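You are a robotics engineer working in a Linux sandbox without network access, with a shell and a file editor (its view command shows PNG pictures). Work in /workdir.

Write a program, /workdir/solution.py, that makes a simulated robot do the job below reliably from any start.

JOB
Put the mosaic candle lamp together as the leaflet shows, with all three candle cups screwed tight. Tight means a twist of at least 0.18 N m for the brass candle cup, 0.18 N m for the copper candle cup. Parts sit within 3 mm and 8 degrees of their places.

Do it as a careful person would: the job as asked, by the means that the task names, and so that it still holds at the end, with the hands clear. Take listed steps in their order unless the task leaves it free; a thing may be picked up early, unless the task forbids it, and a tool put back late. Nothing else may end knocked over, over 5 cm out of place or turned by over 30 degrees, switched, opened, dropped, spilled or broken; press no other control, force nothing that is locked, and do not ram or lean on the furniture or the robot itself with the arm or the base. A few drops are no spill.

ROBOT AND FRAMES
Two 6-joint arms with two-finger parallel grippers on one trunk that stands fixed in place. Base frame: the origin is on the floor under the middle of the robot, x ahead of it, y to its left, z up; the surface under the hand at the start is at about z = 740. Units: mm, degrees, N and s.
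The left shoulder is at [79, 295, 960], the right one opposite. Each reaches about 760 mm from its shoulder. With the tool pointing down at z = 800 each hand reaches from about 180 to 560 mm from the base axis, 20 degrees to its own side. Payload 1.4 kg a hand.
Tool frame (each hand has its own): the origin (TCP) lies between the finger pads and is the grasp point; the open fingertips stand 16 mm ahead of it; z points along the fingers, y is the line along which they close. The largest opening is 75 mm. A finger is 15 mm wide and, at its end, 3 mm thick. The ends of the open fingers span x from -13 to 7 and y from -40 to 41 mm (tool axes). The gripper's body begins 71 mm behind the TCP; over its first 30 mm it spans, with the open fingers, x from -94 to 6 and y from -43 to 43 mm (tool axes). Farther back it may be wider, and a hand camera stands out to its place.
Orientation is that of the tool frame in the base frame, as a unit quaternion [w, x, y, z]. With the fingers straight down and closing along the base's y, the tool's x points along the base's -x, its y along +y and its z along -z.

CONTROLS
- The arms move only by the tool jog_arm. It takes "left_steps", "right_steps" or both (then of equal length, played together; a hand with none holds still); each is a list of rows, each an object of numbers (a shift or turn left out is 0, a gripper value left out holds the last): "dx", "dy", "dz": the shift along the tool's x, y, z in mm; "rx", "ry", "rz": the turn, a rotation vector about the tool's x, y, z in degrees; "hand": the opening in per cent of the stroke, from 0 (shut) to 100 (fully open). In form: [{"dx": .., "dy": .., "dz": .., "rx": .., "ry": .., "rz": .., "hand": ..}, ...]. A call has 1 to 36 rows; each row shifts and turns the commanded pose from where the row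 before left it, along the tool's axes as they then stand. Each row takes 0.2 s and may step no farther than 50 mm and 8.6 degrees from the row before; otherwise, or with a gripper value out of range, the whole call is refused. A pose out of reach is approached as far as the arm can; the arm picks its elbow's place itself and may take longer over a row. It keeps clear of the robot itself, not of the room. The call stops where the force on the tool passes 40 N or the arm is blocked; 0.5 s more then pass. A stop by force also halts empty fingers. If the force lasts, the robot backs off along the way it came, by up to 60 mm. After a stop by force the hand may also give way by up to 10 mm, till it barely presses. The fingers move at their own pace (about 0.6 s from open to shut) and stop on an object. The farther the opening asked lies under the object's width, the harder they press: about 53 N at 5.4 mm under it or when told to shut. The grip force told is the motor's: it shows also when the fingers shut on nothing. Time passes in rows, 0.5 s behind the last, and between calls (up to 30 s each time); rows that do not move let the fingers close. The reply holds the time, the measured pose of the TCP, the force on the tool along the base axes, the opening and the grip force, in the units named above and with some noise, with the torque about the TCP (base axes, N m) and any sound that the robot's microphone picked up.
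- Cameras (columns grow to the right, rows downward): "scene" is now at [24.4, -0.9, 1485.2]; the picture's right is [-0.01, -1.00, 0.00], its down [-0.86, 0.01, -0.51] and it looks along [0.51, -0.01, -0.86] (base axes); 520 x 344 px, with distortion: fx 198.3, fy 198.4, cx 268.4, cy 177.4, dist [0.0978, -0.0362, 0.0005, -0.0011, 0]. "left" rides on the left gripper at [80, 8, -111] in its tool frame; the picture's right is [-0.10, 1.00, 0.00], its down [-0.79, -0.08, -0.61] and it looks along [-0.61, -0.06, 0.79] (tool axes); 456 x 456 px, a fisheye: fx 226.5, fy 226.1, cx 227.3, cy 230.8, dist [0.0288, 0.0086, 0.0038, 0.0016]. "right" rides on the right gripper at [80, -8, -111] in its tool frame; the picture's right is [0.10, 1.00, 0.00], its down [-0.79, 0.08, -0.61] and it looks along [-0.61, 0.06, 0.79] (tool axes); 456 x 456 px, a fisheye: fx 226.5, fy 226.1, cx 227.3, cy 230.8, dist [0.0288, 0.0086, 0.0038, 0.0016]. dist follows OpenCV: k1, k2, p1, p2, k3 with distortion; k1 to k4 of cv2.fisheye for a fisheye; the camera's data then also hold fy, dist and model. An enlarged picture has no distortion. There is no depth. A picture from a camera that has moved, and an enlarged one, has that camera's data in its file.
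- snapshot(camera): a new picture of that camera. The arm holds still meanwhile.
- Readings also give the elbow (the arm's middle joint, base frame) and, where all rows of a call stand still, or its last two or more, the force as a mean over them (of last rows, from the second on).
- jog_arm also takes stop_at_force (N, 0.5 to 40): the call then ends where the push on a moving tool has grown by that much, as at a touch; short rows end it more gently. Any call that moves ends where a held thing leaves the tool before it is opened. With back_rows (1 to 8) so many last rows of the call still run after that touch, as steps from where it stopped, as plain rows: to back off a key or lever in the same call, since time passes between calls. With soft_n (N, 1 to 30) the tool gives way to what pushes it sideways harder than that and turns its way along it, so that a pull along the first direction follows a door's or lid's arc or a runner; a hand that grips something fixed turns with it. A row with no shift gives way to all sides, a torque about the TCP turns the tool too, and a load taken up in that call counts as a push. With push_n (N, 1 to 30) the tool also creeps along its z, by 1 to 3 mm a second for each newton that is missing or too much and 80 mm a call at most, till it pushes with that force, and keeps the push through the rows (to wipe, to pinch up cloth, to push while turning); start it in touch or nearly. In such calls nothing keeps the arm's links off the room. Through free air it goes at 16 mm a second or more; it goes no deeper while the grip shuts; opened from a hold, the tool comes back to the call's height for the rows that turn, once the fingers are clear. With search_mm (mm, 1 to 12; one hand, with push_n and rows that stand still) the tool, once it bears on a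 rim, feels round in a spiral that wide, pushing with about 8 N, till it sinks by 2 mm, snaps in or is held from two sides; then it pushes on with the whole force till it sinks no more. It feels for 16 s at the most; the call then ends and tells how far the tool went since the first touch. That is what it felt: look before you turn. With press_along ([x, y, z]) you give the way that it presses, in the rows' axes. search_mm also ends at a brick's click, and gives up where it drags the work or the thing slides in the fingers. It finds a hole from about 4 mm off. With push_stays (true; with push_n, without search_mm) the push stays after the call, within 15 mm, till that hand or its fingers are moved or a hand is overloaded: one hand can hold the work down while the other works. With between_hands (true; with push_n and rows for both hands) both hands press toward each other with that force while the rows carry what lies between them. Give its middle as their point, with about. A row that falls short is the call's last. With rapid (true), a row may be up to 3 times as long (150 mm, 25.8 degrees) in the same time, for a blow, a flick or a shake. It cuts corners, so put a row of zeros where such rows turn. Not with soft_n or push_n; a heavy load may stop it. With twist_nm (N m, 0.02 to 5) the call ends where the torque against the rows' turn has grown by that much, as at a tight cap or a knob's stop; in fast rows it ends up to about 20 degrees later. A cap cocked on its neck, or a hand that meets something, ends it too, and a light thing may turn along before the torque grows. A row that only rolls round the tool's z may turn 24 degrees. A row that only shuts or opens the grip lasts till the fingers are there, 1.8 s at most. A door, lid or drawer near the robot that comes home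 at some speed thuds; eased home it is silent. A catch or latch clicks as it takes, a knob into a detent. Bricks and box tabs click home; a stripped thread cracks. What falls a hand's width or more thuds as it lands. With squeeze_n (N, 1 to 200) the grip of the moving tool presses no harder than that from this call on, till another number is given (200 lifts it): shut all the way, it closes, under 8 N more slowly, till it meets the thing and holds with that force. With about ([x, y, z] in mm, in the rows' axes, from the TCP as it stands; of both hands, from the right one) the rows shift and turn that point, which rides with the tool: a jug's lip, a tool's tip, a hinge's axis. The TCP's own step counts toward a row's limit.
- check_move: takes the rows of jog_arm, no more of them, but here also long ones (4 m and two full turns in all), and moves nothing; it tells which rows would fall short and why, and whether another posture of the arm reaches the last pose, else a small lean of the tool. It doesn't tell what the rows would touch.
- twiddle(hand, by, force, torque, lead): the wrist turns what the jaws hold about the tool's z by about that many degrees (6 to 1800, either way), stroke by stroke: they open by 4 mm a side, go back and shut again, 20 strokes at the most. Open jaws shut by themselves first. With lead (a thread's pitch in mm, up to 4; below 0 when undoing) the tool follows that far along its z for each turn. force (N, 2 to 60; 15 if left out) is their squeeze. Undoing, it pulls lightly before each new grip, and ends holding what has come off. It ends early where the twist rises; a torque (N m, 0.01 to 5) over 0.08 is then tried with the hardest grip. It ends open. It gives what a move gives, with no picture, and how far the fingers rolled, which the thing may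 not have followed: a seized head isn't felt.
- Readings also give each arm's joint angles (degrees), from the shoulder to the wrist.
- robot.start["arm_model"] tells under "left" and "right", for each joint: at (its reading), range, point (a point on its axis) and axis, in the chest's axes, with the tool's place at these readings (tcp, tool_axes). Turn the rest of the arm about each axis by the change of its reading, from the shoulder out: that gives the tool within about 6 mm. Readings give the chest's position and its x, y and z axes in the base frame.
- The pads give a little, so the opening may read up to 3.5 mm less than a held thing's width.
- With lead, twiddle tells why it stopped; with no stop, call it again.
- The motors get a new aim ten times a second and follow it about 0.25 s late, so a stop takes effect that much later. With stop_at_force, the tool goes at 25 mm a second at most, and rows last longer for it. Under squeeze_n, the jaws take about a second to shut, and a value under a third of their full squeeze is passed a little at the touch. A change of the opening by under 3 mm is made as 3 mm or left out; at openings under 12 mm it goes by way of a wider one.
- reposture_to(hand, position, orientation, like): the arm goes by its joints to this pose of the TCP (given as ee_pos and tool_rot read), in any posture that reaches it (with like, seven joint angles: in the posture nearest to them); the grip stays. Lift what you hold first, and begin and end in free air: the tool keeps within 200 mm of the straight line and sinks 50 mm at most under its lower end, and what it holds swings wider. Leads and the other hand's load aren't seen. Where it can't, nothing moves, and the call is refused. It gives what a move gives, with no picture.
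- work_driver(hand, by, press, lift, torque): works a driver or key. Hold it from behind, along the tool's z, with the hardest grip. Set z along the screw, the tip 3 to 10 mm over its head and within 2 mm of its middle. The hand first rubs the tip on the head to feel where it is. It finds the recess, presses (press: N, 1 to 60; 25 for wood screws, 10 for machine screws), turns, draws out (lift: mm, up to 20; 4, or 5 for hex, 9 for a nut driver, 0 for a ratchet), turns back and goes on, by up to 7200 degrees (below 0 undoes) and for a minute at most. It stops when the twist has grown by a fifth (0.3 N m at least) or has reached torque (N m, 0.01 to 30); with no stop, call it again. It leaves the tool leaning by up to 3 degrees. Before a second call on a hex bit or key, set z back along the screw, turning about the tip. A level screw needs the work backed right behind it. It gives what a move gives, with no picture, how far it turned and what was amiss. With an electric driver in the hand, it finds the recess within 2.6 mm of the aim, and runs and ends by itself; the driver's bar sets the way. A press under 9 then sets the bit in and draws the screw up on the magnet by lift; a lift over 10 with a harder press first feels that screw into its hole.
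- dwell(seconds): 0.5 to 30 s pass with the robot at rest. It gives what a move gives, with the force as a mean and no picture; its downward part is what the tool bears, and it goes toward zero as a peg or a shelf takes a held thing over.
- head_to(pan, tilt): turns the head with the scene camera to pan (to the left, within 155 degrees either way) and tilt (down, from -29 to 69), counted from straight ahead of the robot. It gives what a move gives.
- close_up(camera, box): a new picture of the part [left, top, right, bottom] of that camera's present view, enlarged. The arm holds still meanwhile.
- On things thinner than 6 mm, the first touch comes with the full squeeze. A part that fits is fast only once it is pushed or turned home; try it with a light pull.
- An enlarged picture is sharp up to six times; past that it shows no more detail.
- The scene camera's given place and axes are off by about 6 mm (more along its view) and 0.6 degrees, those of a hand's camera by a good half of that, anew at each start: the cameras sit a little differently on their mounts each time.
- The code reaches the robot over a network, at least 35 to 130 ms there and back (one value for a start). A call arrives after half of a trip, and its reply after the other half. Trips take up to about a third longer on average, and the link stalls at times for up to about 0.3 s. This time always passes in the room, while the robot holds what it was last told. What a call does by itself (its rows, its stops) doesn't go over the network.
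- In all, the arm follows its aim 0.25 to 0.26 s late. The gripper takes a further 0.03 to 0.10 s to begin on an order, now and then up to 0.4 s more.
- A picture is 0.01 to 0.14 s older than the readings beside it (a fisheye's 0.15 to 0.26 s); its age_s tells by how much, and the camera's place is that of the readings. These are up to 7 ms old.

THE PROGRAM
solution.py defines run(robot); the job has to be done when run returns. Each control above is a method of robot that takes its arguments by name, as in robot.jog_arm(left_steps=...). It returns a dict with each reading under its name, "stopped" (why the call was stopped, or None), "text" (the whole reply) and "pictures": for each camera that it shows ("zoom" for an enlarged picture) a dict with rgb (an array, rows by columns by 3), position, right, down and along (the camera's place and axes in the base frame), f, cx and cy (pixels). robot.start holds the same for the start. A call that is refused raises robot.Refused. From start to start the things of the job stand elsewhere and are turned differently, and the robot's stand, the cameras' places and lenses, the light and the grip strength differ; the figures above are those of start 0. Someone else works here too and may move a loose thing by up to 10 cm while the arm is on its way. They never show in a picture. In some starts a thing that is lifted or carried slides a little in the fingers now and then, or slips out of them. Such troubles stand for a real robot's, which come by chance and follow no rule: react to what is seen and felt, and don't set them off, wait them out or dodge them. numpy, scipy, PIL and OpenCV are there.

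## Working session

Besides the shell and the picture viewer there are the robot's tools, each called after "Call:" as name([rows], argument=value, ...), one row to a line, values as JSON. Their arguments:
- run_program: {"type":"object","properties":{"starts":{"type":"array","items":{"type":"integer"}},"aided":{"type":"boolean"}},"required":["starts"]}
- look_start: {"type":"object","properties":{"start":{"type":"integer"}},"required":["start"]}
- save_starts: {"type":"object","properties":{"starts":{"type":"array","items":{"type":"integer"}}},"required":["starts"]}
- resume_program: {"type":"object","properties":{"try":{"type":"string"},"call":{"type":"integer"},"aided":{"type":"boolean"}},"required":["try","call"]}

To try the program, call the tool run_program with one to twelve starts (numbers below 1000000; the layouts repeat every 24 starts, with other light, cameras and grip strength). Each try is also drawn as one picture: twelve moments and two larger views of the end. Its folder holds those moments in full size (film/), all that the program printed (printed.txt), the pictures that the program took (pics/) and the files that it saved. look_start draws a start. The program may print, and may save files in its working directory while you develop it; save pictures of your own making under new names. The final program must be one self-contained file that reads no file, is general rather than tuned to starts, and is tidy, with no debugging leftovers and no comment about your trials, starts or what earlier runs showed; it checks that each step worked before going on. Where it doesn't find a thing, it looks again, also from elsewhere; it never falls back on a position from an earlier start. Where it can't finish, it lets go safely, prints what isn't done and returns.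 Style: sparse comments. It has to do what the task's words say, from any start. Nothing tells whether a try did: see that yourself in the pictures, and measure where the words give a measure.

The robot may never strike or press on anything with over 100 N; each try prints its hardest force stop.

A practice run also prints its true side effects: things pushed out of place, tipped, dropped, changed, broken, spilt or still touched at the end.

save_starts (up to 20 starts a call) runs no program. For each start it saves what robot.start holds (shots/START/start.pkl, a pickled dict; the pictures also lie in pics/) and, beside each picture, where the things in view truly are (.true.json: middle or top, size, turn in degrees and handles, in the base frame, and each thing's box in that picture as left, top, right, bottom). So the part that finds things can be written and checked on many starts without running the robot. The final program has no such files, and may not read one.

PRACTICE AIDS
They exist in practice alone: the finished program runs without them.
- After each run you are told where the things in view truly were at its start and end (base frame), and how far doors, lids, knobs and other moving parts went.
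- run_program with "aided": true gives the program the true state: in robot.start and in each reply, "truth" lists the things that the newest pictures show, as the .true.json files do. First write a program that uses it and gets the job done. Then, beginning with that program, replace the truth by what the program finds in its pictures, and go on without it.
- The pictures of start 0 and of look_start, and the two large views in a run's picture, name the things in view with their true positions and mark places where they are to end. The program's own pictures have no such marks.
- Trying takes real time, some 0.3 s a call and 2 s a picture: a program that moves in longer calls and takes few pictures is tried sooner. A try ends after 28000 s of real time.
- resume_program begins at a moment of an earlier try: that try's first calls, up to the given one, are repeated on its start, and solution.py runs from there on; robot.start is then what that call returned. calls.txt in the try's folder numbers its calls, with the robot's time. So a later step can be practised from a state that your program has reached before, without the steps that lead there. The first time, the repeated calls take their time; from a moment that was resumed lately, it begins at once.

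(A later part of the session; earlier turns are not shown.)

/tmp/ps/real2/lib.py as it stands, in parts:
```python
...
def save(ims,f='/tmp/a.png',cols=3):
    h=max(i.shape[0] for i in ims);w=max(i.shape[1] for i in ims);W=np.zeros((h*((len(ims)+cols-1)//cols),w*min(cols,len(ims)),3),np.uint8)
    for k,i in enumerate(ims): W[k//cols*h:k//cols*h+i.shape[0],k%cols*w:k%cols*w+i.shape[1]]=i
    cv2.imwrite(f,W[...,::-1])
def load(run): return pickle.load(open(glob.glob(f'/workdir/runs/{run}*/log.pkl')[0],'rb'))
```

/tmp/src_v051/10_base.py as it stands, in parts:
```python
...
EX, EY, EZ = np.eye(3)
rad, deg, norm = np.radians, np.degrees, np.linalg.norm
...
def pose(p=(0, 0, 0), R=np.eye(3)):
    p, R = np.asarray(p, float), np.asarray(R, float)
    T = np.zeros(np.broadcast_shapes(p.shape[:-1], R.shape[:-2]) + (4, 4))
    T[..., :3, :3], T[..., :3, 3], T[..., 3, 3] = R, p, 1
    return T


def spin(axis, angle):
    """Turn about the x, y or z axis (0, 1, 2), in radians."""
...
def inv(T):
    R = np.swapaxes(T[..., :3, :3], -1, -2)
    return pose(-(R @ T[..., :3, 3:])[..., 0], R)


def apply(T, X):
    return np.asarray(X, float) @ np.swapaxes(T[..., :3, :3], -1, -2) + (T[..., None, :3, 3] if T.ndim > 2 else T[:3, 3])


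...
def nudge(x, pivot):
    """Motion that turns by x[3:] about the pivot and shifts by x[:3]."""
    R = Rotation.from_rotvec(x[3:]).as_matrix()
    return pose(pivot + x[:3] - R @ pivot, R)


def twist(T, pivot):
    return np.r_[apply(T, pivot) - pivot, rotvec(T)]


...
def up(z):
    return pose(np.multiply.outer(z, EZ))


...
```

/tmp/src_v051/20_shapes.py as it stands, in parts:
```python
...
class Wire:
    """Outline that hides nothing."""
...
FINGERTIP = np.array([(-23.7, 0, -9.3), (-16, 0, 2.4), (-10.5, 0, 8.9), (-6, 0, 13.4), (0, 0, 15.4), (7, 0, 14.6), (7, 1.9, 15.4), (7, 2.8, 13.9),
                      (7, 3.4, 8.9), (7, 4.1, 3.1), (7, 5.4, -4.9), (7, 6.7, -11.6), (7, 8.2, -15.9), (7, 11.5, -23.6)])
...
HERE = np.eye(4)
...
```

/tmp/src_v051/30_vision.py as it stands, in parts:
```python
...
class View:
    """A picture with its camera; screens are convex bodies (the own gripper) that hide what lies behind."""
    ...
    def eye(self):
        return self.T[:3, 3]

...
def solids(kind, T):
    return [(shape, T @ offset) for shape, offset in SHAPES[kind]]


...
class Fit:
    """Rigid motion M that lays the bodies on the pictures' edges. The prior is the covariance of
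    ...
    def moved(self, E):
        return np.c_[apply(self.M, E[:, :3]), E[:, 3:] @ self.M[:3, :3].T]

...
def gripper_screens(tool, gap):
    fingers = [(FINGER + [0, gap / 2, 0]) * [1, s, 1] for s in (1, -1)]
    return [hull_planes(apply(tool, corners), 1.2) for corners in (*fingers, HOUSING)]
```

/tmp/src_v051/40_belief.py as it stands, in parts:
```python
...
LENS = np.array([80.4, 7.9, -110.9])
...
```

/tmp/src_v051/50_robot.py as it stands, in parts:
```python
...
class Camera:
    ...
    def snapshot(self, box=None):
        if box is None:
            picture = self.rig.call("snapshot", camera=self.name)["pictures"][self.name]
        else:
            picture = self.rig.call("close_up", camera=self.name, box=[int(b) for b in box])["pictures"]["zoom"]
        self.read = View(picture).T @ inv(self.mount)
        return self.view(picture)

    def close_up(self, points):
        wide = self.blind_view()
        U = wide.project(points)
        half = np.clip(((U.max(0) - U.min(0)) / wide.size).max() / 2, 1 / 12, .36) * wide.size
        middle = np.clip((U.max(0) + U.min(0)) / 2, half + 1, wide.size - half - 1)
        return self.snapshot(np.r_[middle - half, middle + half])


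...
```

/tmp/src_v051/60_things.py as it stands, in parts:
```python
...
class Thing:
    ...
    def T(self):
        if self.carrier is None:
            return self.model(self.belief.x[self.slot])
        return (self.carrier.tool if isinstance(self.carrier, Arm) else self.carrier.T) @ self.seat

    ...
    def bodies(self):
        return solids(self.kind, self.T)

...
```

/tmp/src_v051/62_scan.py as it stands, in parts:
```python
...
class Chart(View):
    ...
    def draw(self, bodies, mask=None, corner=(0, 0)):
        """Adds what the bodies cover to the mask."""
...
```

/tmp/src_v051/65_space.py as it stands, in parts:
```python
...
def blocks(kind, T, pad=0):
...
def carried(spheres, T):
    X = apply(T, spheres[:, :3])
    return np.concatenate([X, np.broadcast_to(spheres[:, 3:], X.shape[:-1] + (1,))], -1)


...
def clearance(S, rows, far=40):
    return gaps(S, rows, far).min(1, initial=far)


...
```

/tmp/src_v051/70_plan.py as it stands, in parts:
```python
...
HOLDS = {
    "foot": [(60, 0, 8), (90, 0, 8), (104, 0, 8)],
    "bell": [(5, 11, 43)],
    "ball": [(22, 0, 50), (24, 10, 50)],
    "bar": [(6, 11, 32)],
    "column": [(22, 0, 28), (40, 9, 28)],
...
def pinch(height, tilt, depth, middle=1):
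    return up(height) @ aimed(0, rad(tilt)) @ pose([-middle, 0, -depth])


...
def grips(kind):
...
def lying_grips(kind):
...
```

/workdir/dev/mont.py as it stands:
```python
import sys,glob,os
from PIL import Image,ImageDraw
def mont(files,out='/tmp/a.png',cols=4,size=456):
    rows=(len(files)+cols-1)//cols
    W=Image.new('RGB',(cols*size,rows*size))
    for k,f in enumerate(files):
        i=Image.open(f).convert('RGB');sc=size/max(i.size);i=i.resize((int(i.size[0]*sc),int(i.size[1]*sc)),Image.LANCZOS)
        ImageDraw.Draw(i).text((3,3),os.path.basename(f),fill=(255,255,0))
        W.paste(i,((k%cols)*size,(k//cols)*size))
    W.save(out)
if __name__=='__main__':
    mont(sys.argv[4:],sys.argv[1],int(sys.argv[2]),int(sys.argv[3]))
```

View /tmp/m.png

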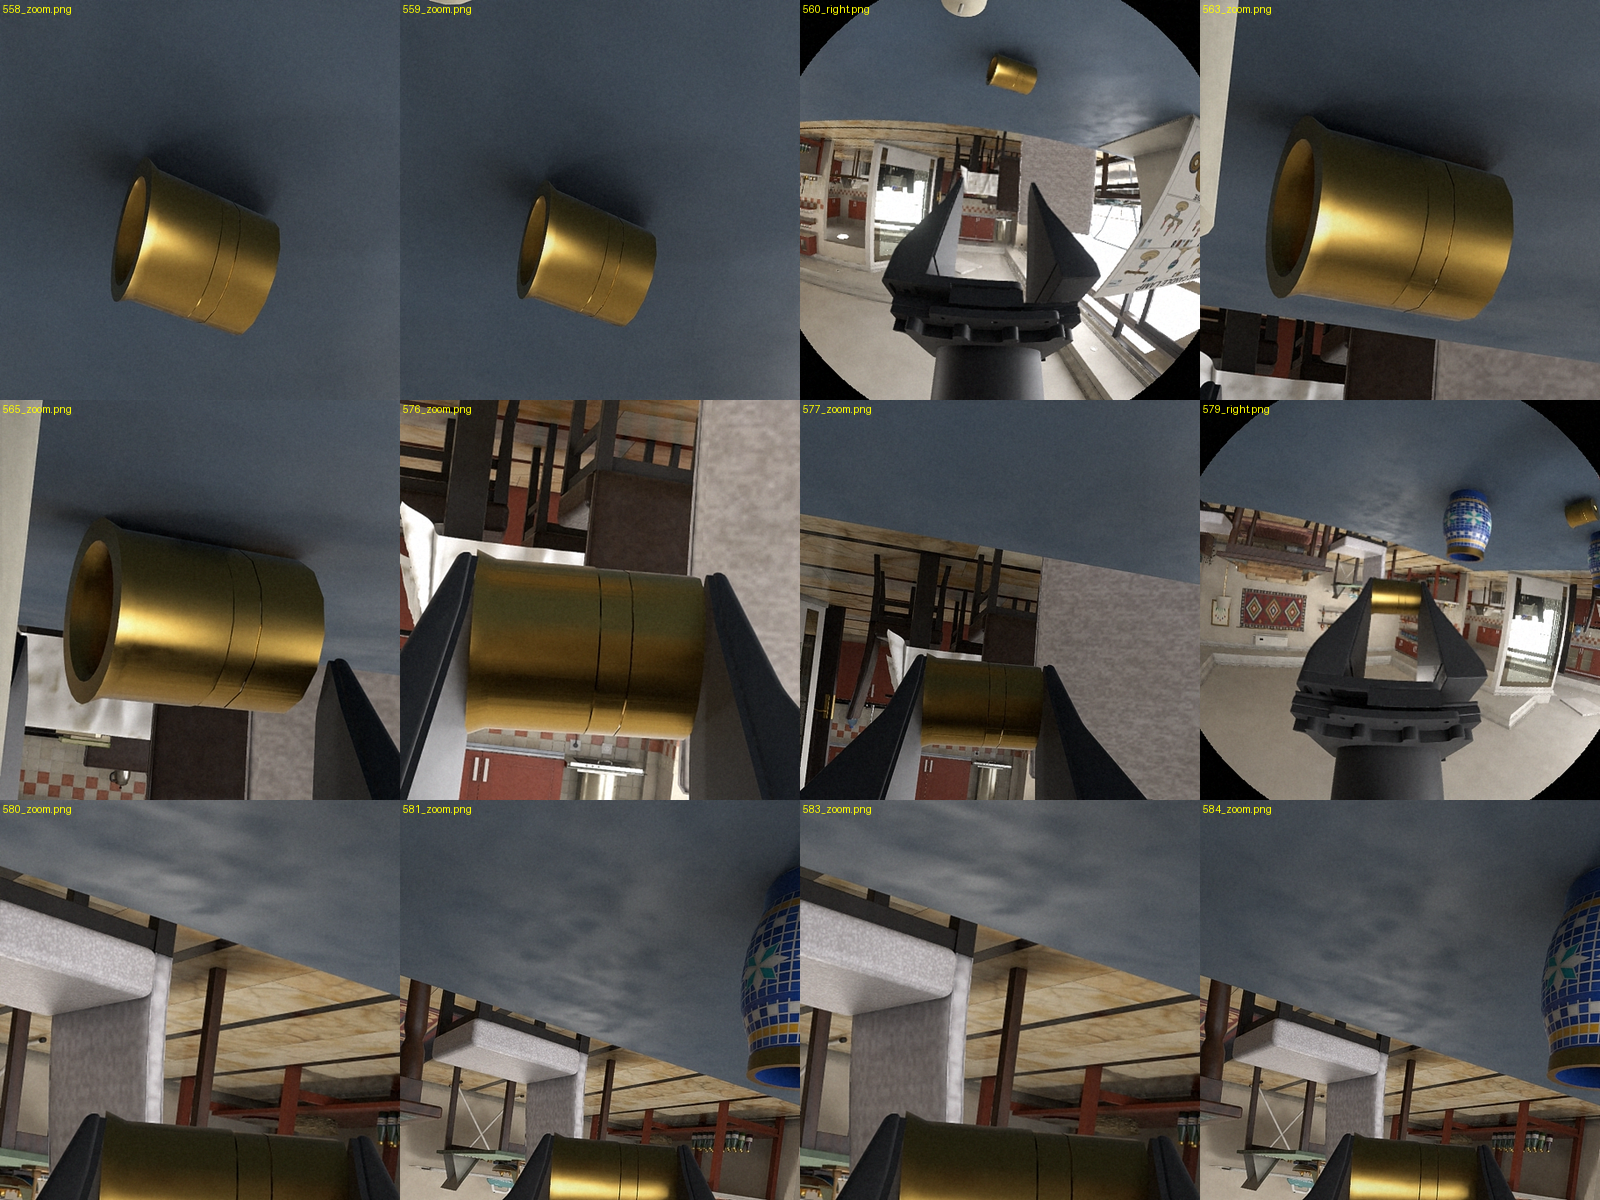

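```bash
cd /workdir; cat > solution.py <<'EOF'
def run(robot):
    print(robot.start["text"])
    robot.snapshot(camera="left")
    robot.close_up(camera="scene", box=[120, 130, 330, 300])
EOF
cat > /tmp/p96.py <<'EOF'
import sys,json
sys.path.insert(0,'/workdir/dev')
from lib import *
from PIL import Image
R='/workdir/runs/051_start1096/pics/'
def D(n,R=R):
    f=glob.glob(R+'%03d_*.json'%n)[0];d=json.load(open(f));d['rgb']=np.array(Image.open(f[:-4]+'png').convert('RGB'));return d
def mount(side):
    u,s,v=np.linalg.svd(np.array([[-0.10*side,1,0],[-.79,-.08*side,-.61],[-.61,-.06*side,.79]]).T);return pose(LENS*[1,side,1],u@v)
if __name__=='__main__':
    tool=View(D(85,'/workdir/runs/051_start1102/pics/')).T@inv(mount(1));print(tool.round(2))
    tool=View(D(579)).T@inv(mount(-1));print(tool.round(2))
    tool=View(D(560)).T@inv(mount(-1));print(tool.round(2))
    for n in(576,577,580,581): d=D(n);print({k:v for k,v in d.items() if k!='rgb'},d['rgb'].shape)
EOF
python /tmp/p96.py
```

```text
[[ -0.05  -1.    -0.03 332.15]
 [ -0.85   0.06  -0.52 142.07]
 [  0.52   0.    -0.86 942.76]
 [  0.     0.     0.     1.  ]]
[[  -0.26    0.88    0.41  382.77]
 [   0.55    0.48   -0.69 -410.36]
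 [  -0.8     0.05   -0.6   882.66]
 [   0.      0.      0.      1.  ]]
[[ -0.58  -0.05   0.82 712.13]
 [  0.02   1.     0.08 -98.41]
 [ -0.82   0.07  -0.57 863.58]
 [  0.     0.     0.     1.  ]]
{'position': [574.0, -117.2, 856.3], 'right': [-0.1256, 0.9916, -0.0284], 'down': [-0.0394, 0.0237, 0.999], 'along': [0.9913, 0.1266, 0.0362], 'f': 1081.3, 'cx': 229.3, 'cy': 312.4, 'age_s': 0.223} (456, 456, 3)
{'position': [573.9, -117.2, 856.3], 'right': [-0.1256, 0.9916, -0.0285], 'down': [-0.0393, 0.0237, 0.999], 'along': [0.9913, 0.1266, 0.036], 'f': 552.3, 'cx': 216.5, 'cy': 360.7, 'age_s': 0.227} (456, 456, 3)
{'position': [310.1, -294.0, 884.8], 'right': [0.8472, 0.5303, -0.0337], 'down': [0.0221, 0.0283, 0.9994], 'along': [0.5309, -0.8474, 0.0122], 'f': 1150.7, 'cx': 271.0, 'cy': 505.4, 'age_s': 0.231} (456, 456, 3)
{'position': [310.1, -294.0, 884.8], 'right': [0.8472, 0.5303, -0.0337], 'down': [0.0221, 0.0283, 0.9994], 'along': [0.5309, -0.8474, 0.0122], 'f': 583.5, 'cx': 252.0, 'cy': 455.1, 'age_s': 0.214} (456, 456, 3)
```

Call:
resume_program(try="051_start1102", call=72)

```text
start 1102: the program ran to its end; ended at 110 s after 2 calls; force stops 1, the hardest at 40 N; side effects: candle foot is still touched; picture: runs/052_start1102/film.png
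truly, at the start (base frame, mm): lamp foot middle [332.0, 139.0, 826.0], turned -75.0 degrees; brass bell middle [363.0, -115.0, 753.0], turned 0.0 degrees; painted ball middle [438.0, 302.0, 762.0], turned -85.0 degrees; arm bar middle [655.0, 280.0, 752.0], turned -95.0 degrees; brass column middle [577.0, -20.0, 762.0], turned -100.0 degrees; drip pan middle [560.0, 259.0, 746.0], turned 93.0 degrees; short candle middle [506.0, -44.0, 761.0], turned -113.0 degrees; blue mosaic shade middle [479.0, -444.0, 780.0], turned -43.0 degrees; drip pan middle [320.0, 320.0, 746.0], turned 136.0 degrees; short candle middle [504.0, 42.0, 761.0], turned -47.0 degrees; blue mosaic shade middle [659.0, -188.0, 780.0], turned 28.0 degrees; drip pan middle [477.0, 414.0, 746.0], turned -131.0 degrees; short candle middle [365.0, -37.0, 761.0], turned -6.0 degrees; red mosaic shade middle [483.0, -304.0, 780.0], turned -27.0 degrees; brass candle cup middle [463.0, -217.0, 754.0], turned -96.0 degrees; brass candle cup middle [578.0, -224.0, 754.0], turned -145.0 degrees
truly, at the end (base frame, mm): lamp foot middle [332.0, 139.0, 826.0], turned -75.0 degrees; brass bell middle [363.0, -115.0, 753.0], turned 0.0 degrees; arm bar middle [655.0, 280.0, 752.0], turned -95.0 degrees; brass column middle [577.0, -20.0, 762.0], turned -100.0 degrees; drip pan middle [560.0, 259.0, 746.0], turned 93.0 degrees; short candle middle [506.0, -44.0, 761.0], turned -113.0 degrees; blue mosaic shade middle [479.0, -444.0, 780.0], turned -43.0 degrees; drip pan middle [320.0, 320.0, 746.0], turned 136.0 degrees; short candle middle [504.0, 42.0, 761.0], turned -47.0 degrees; blue mosaic shade middle [659.0, -188.0, 780.0], turned 28.0 degrees; drip pan middle [477.0, 414.0, 746.0], turned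 -131.0 degrees; short candle middle [365.0, -37.0, 761.0], turned -6.0 degrees; red mosaic shade middle [483.0, -304.0, 780.0], turned -27.0 degrees; brass candle cup middle [463.0, -217.0, 754.0], turned -96.0 degrees; brass candle cup middle [578.0, -224.0, 754.0], turned -145.0 degrees; copper candle cup middle [450.0, -98.0, 754.0], turned 94.0 degrees
time: 109.4
left_ee_pos: [328.4, 138.8, 871.8]
left_tool_rot: [-0.209, -0.663, 0.696, -0.18]
left_wrist_force: [0.3, 0.0, -1.2]
left_ft_torque: [0.0, 0.02, 0.01]
left_finger_gap: 22.0
left_grip_force: 0.1
left_joint angles: [7.5, 13.0, 0.0, 128.2, 37.6, 58.1, 94.9]
left_elbow: [138.9, 290.0, 1217.0]
right_ee_pos: [227.4, -488.4, 1055.5]
right_tool_rot: [0.167, 0.37, 0.908, -0.103]
right_wrist_force: [0.6, 0.3, 0.7]
right_ft_torque: [0.0, -0.01, 0.0]
right_finger_gap: 60.0
right_grip_force: 0.0
right_joint angles: [-46.0, -13.0, 0.0, 99.0, 71.6, 93.0, -2.2]
right_elbow: [33.1, -272.0, 1217.0]
left joints allow a turn about the tool's z of: [230.0, -20.0]
chest position: [0.1, 0.2, 960.0]
chest axes: [[1.0, 0.0, 0.0], [0.0, 1.0, 0.0], [0.0, 0.0, 1.0]]
head pan, tilt: [0.1, 58.0]
stops so far: 1, the hardest at 40 N
stopped in row 6 (left hand): the force on the tool passed its limit at 40 N (the readings are from after the stop); the commanded pose is now the measured one
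```

```bash
cd /workdir; cp sol_v051.py solution.py; ls runs/052_start1102/pics | tail -4; python dev/mont.py /tmp/m.png 2 700 $(ls runs/052_start1102/pics/*.png | tail -2)
```

```text
088_left.json
088_left.png
089_zoom.json
089_zoom.png
```

View /tmp/m.png

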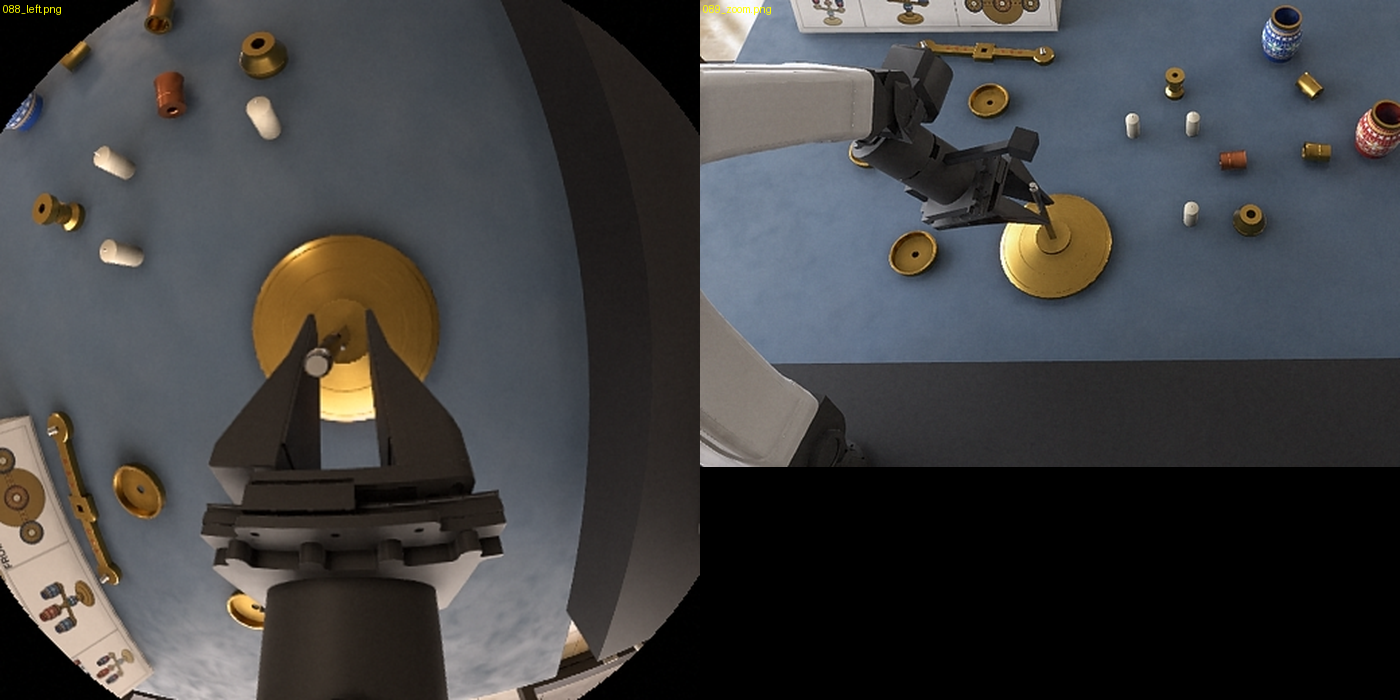

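```bash
cd /workdir; cat > /tmp/p96b.py <<'EOF'
import sys
sys.path.insert(0,'/tmp')
from p96 import *
def V(n,gap=32):
    v=View(D(n));tool=v.T@inv(mount(-1))
    # mount correction from the fingertips
    wires=[(Wire((FINGERTIP+[0,gap/2,0])*[1,s,1]),tool) for s in(1,-1)]
    f=Fit([v],wires,tool[:3,3],(3,3,3,.02,.02,.02),5);print('fingers',f.match,twist(f.M,tool[:3,3]).round(2))
    tool=f.M@tool;v.screens=gripper_screens(tool,gap);return v,tool
v,tool=V(577);v6=View(D(576),screens=v.screens)
ims=[]
ends=up(17)@spin(1,-np.pi/2)
axes,pads=np.kron(np.eye(2),tool[:3,:3]),apply(tool,[0,0,6])
for turn in rad([-90,90]):
  for dz in (0,4):
    seat=up(dz)@inv(ends@spin(2,turn)@pinch(0,54,8));T=tool@seat
    slide=3;doubt=axes@np.diag(np.square([slide,1.5,slide,slide/100,slide/50,slide/100]))@axes.T
    f=Fit([v6],solids('cup',T),pads,doubt,slide+1);print(turn,dz,f.match,f.count,apply(inv(tool)@f.M@T,[0,0,17]))
    ims.append(draw(v6,moved(f.M,f.bodies),sc=1.2))
seat=inv(ends@spin(2,rad(-90))@pinch(0,54,8))
for turn in rad([-90,90]):
    T=tool@inv(ends@spin(2,turn)@pinch(0,54,8))
    turns=[np.zeros(3),*(rad(a)*tool[:3,1] for a in(-40,-20,20,40)),*(rad(a)*EZ for a in(-18,18))]
    slips=[up(-drop)@nudge(np.r_[0,0,0,t],pads) for drop in(0,15,30) for t in turns]
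    slide=10;doubt=axes@np.diag(np.square([slide,1.5,slide,slide/100,slide/50,slide/100]))@axes.T
    fits=[Fit([v],solids('cup',s@T),pads,doubt,slide+1) for s in slips]
    print([(round(f.match,2),f.count) for f in fits]);f=max(fits,key=lambda f:f.match*(f.count>40))
    print(apply(inv(tool)@f.M@f.bodies[0][1],[0,0,17]));ims.append(draw(v,moved(f.M,f.bodies),sc=1.2))
save(ims,cols=3)
EOF
python /tmp/p96b.py
```

```text
fingers 0.5267074849756542 [-1.07  0.11  1.98 -0.01  0.   -0.01]
-1.5707963267948966 0 0.5460630138915392 155 [ 1.51 -1.56  2.07]
-1.5707963267948966 4 0.3322097724221185 113 [-4.34 -2.07 12.7 ]
1.5707963267948966 0 0.5078818256871799 152 [ 1.28 -1.03  2.73]
1.5707963267948966 4 0.4092018458450961 117 [-4.68 -1.76 13.14]
[(0.77, 75), (0.57, 99), (0.57, 74), (0.78, 106), (0.51, 105), (0.55, 113), (0.45, 155), (0.71, 149), (0.72, 149), (0.67, 150), (0.67, 149), (0.73, 147), (0.45, 165), (0.74, 213), (0.76, 218), (0.76, 217), (0.77, 217), (0.76, 218), (0.78, 217), (0.39, 184), (0.78, 216)]
[19.91 -5.07 21.74]
[(0.67, 100), (0.64, 103), (0.63, 86), (0.64, 102), (0.64, 100), (0.55, 126), (0.48, 109), (0.67, 132), (0.74, 179), (0.73, 179), (0.68, 132), (0.67, 132), (0.47, 231), (0.79, 174), (0.72, 178), (0.73, 177), (0.74, 178), (0.73, 177), (0.72, 128), (0.44, 234), (0.79, 175)]
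[18.03 -5.03 21.  ]
```

View /tmp/a.png

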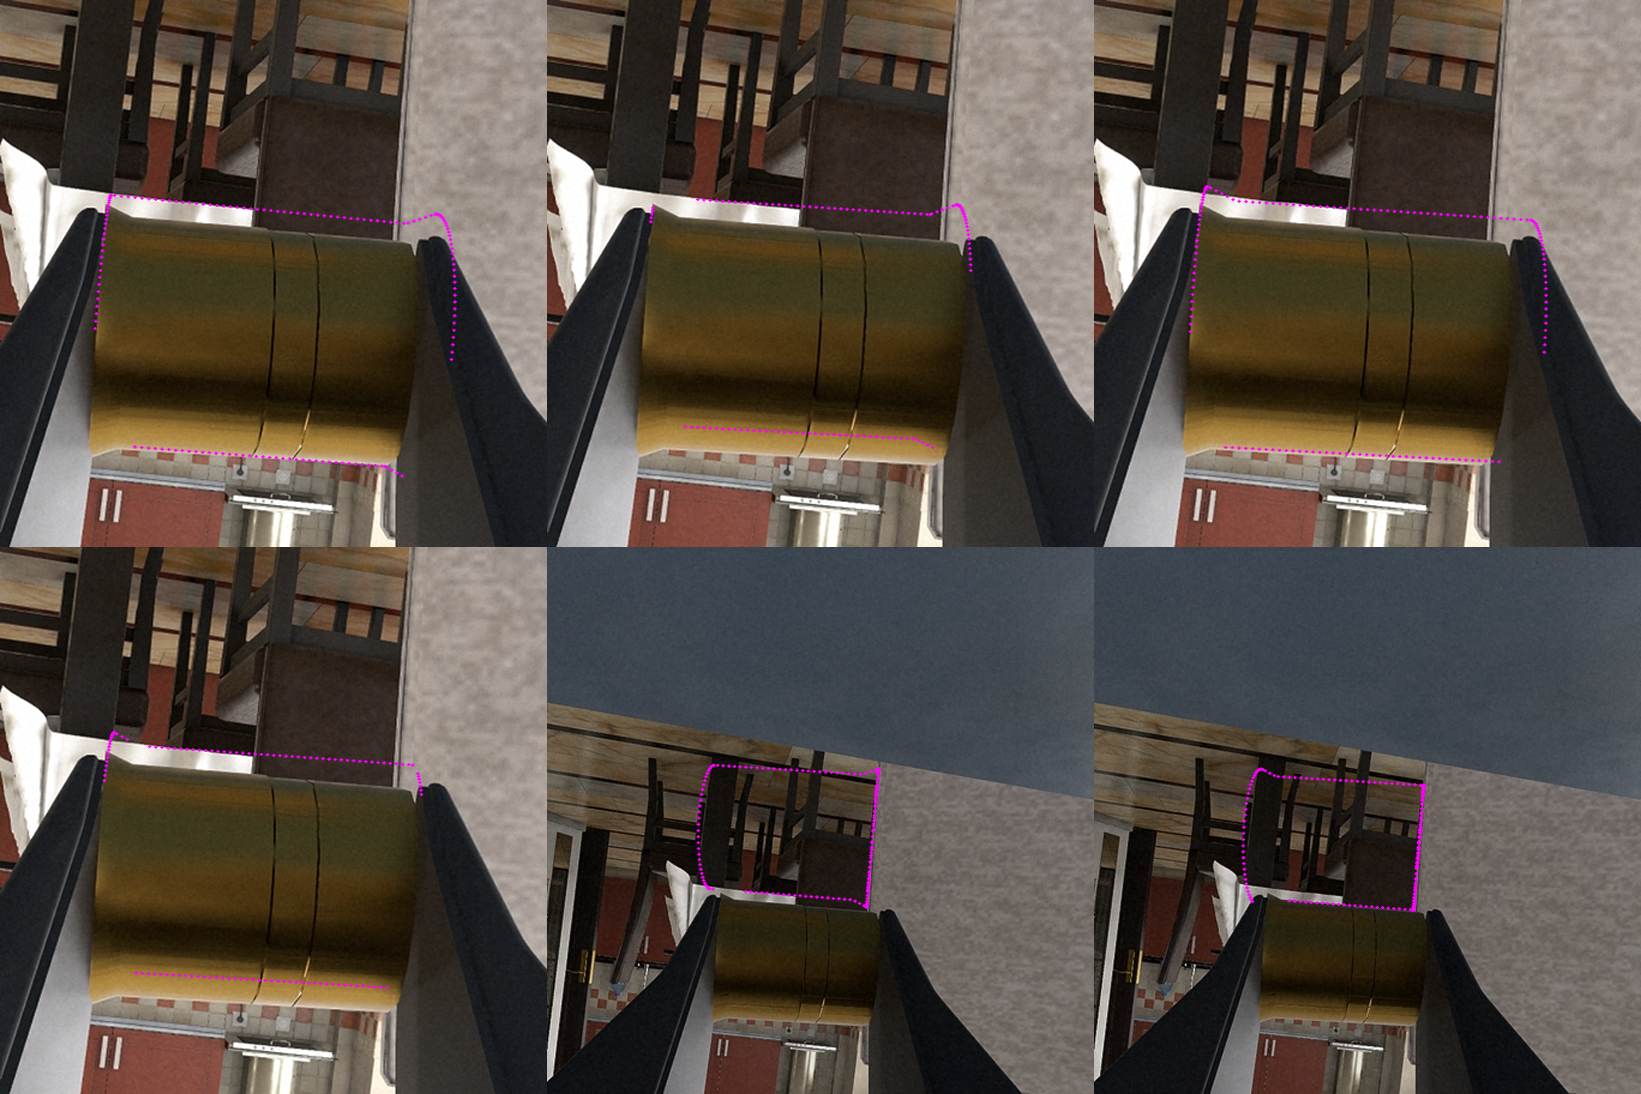

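```bash
cd /workdir; cat > /tmp/p96c.py <<'EOF'
import sys
sys.path.insert(0,'/tmp')
from p96 import *
PADS=np.array([(4,0,13,0),(-4,0,12,0),(0,0,6,0),(0,0,0,0),(-8,0,-2,0)],float)
def grasp(kind,seat): return clearance(carried(PADS,inv(seat)[None]),blocks(kind,HERE))[0]
def V(n,gap=32):
    v=View(D(n));tool=v.T@inv(mount(-1))
    wires=[(Wire((FINGERTIP+[0,gap/2,0])*[1,s,1]),tool) for s in(1,-1)]
    f=Fit([v],wires,tool[:3,3],(3,3,3,.02,.02,.02),5)
    tool=f.M@tool;v.screens=gripper_screens(tool,gap);return v,tool
v,tool=V(577);v6=View(D(576),screens=v.screens)
ims=[]
ends=up(17)@spin(1,-np.pi/2)
axes,pads=np.kron(np.eye(2),tool[:3,:3]),apply(tool,[0,0,6])
turn=rad(90)
for dx,dz in ((0,0),(0,2),(-2,0),(2,0),(0,-2),(-2,2)):
    seat=pose([dx,0,dz])@inv(ends@spin(2,turn)@pinch(0,54,8));T=tool@seat
    slide=3;doubt=axes@np.diag(np.square([slide,1.5,slide,slide/100,slide/50,slide/100]))@axes.T
    for s in(4,0):
        f=Fit([v6],solids('cup',T),pads,doubt,s);print(dx,dz,s,round(f.match,2),f.count,apply(inv(tool)@f.M@T,[0,0,17]))
    if dx==0 and dz>=0: ims.append(draw(v6,moved(f.M,f.bodies),sc=1.2))
T=tool@inv(ends@spin(2,turn)@pinch(0,54,8))
turns=[np.zeros(3),*(rad(a)*tool[:3,1] for a in(-40,-20,20,40)),*(rad(a)*EZ for a in(-18,18))]
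slips=[up(-drop)@nudge(np.r_[0,0,0,t],pads) for drop in(0,15,30) for t in turns]
slide=10;doubt=axes@np.diag(np.square([slide,1.5,slide,slide/100,slide/50,slide/100]))@axes.T
fits=[Fit([v],solids('cup',s@T),pads,doubt,slide+1) for s in slips]
for k,f in enumerate(fits):
    seat=inv(tool)@f.M@f.bodies[0][1];print(k,round(f.match,2),f.count,apply(seat,[0,0,17]),round(grasp('cup',seat),1))
    if k in(0,1,5,7): ims.append(draw(v,moved(f.M,f.bodies),sc=1.2))
save(ims,cols=3)
for kind in HOLDS:
    if kind!='foot': print(kind,np.round([max(grasp(kind,inv(g.T)) for g in G) for G in (grips(kind),lying_grips(kind)) if G],1))
EOF
python /tmp/p96c.py
```

```text
0 0 4 0.51 152 [ 1.28 -1.03  2.73]
0 0 0 0.4 154 [ 1.64 -0.93  7.29]
0 2 4 0.45 148 [ 0.38 -1.38  4.03]
0 2 0 0.41 156 [ 2.21 -1.2   7.51]
-2 0 4 0.84 98 [-5.37 -2.13  9.73]
-2 0 0 0.25 139 [-1.9   0.43  9.92]
2 0 4 0.53 152 [ 1.36 -1.02  2.64]
2 0 0 0.41 157 [ 3.04 -1.15  6.49]
0 -2 4 0.53 152 [ 1.36 -1.02  2.64]
0 -2 0 0.36 156 [ 2.46 -0.84  4.8 ]
-2 2 4 0.86 97 [-5.56 -2.08 10.04]
-2 2 0 0.29 147 [-0.12  0.62  9.45]
0 0.67 100 [ 1.54 -0.58 -3.32] -10.3
1 0.64 103 [ 1.83 -0.62 -3.89] -9.7
2 0.63 86 [-1.79 -1.08  1.83] -11.5
3 0.64 102 [ 1.77 -0.6  -3.79] -9.8
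4 0.64 100 [ 1.57 -0.59 -3.43] -10.2
5 0.55 126 [-1.91 -4.4   6.37] -11.2
6 0.48 109 [ 0.55 -0.31  3.27] -11.2
7 0.67 132 [19.43 -4.96 22.5 ] 4.1
8 0.74 179 [19.42 -4.95 22.49] 4.1
9 0.73 179 [19.38 -4.94 22.6 ] 4.1
10 0.68 132 [19.45 -4.96 22.42] 4.1
11 0.67 132 [19.45 -4.94 22.44] 4.1
12 0.47 231 [21.17  2.97 15.72] 3.6
13 0.79 174 [17.92 -4.99 21.22] 2.2
14 0.72 178 [19.39 -4.95 22.6 ] 4.2
15 0.73 177 [19.32 -4.93 22.71] 4.2
16 0.74 178 [19.42 -4.96 22.49] 4.1
17 0.73 177 [19.36 -4.94 22.62] 4.1
18 0.72 128 [18.04 -5.03 20.98] 2.2
19 0.44 234 [21.63  3.85 14.1 ] 4.0
20 0.79 175 [18.03 -5.03 21.  ] 2.2
bell [-5.4 -4.3]
ball [-16.   -5.5]
bar [-5.4]
column [ -9.  -10.3]
pan [-5.4 -5.4]
cup [-10.3 -10.3]
candle [-6.  -5.5]
shade [-8.  -7.4]
```

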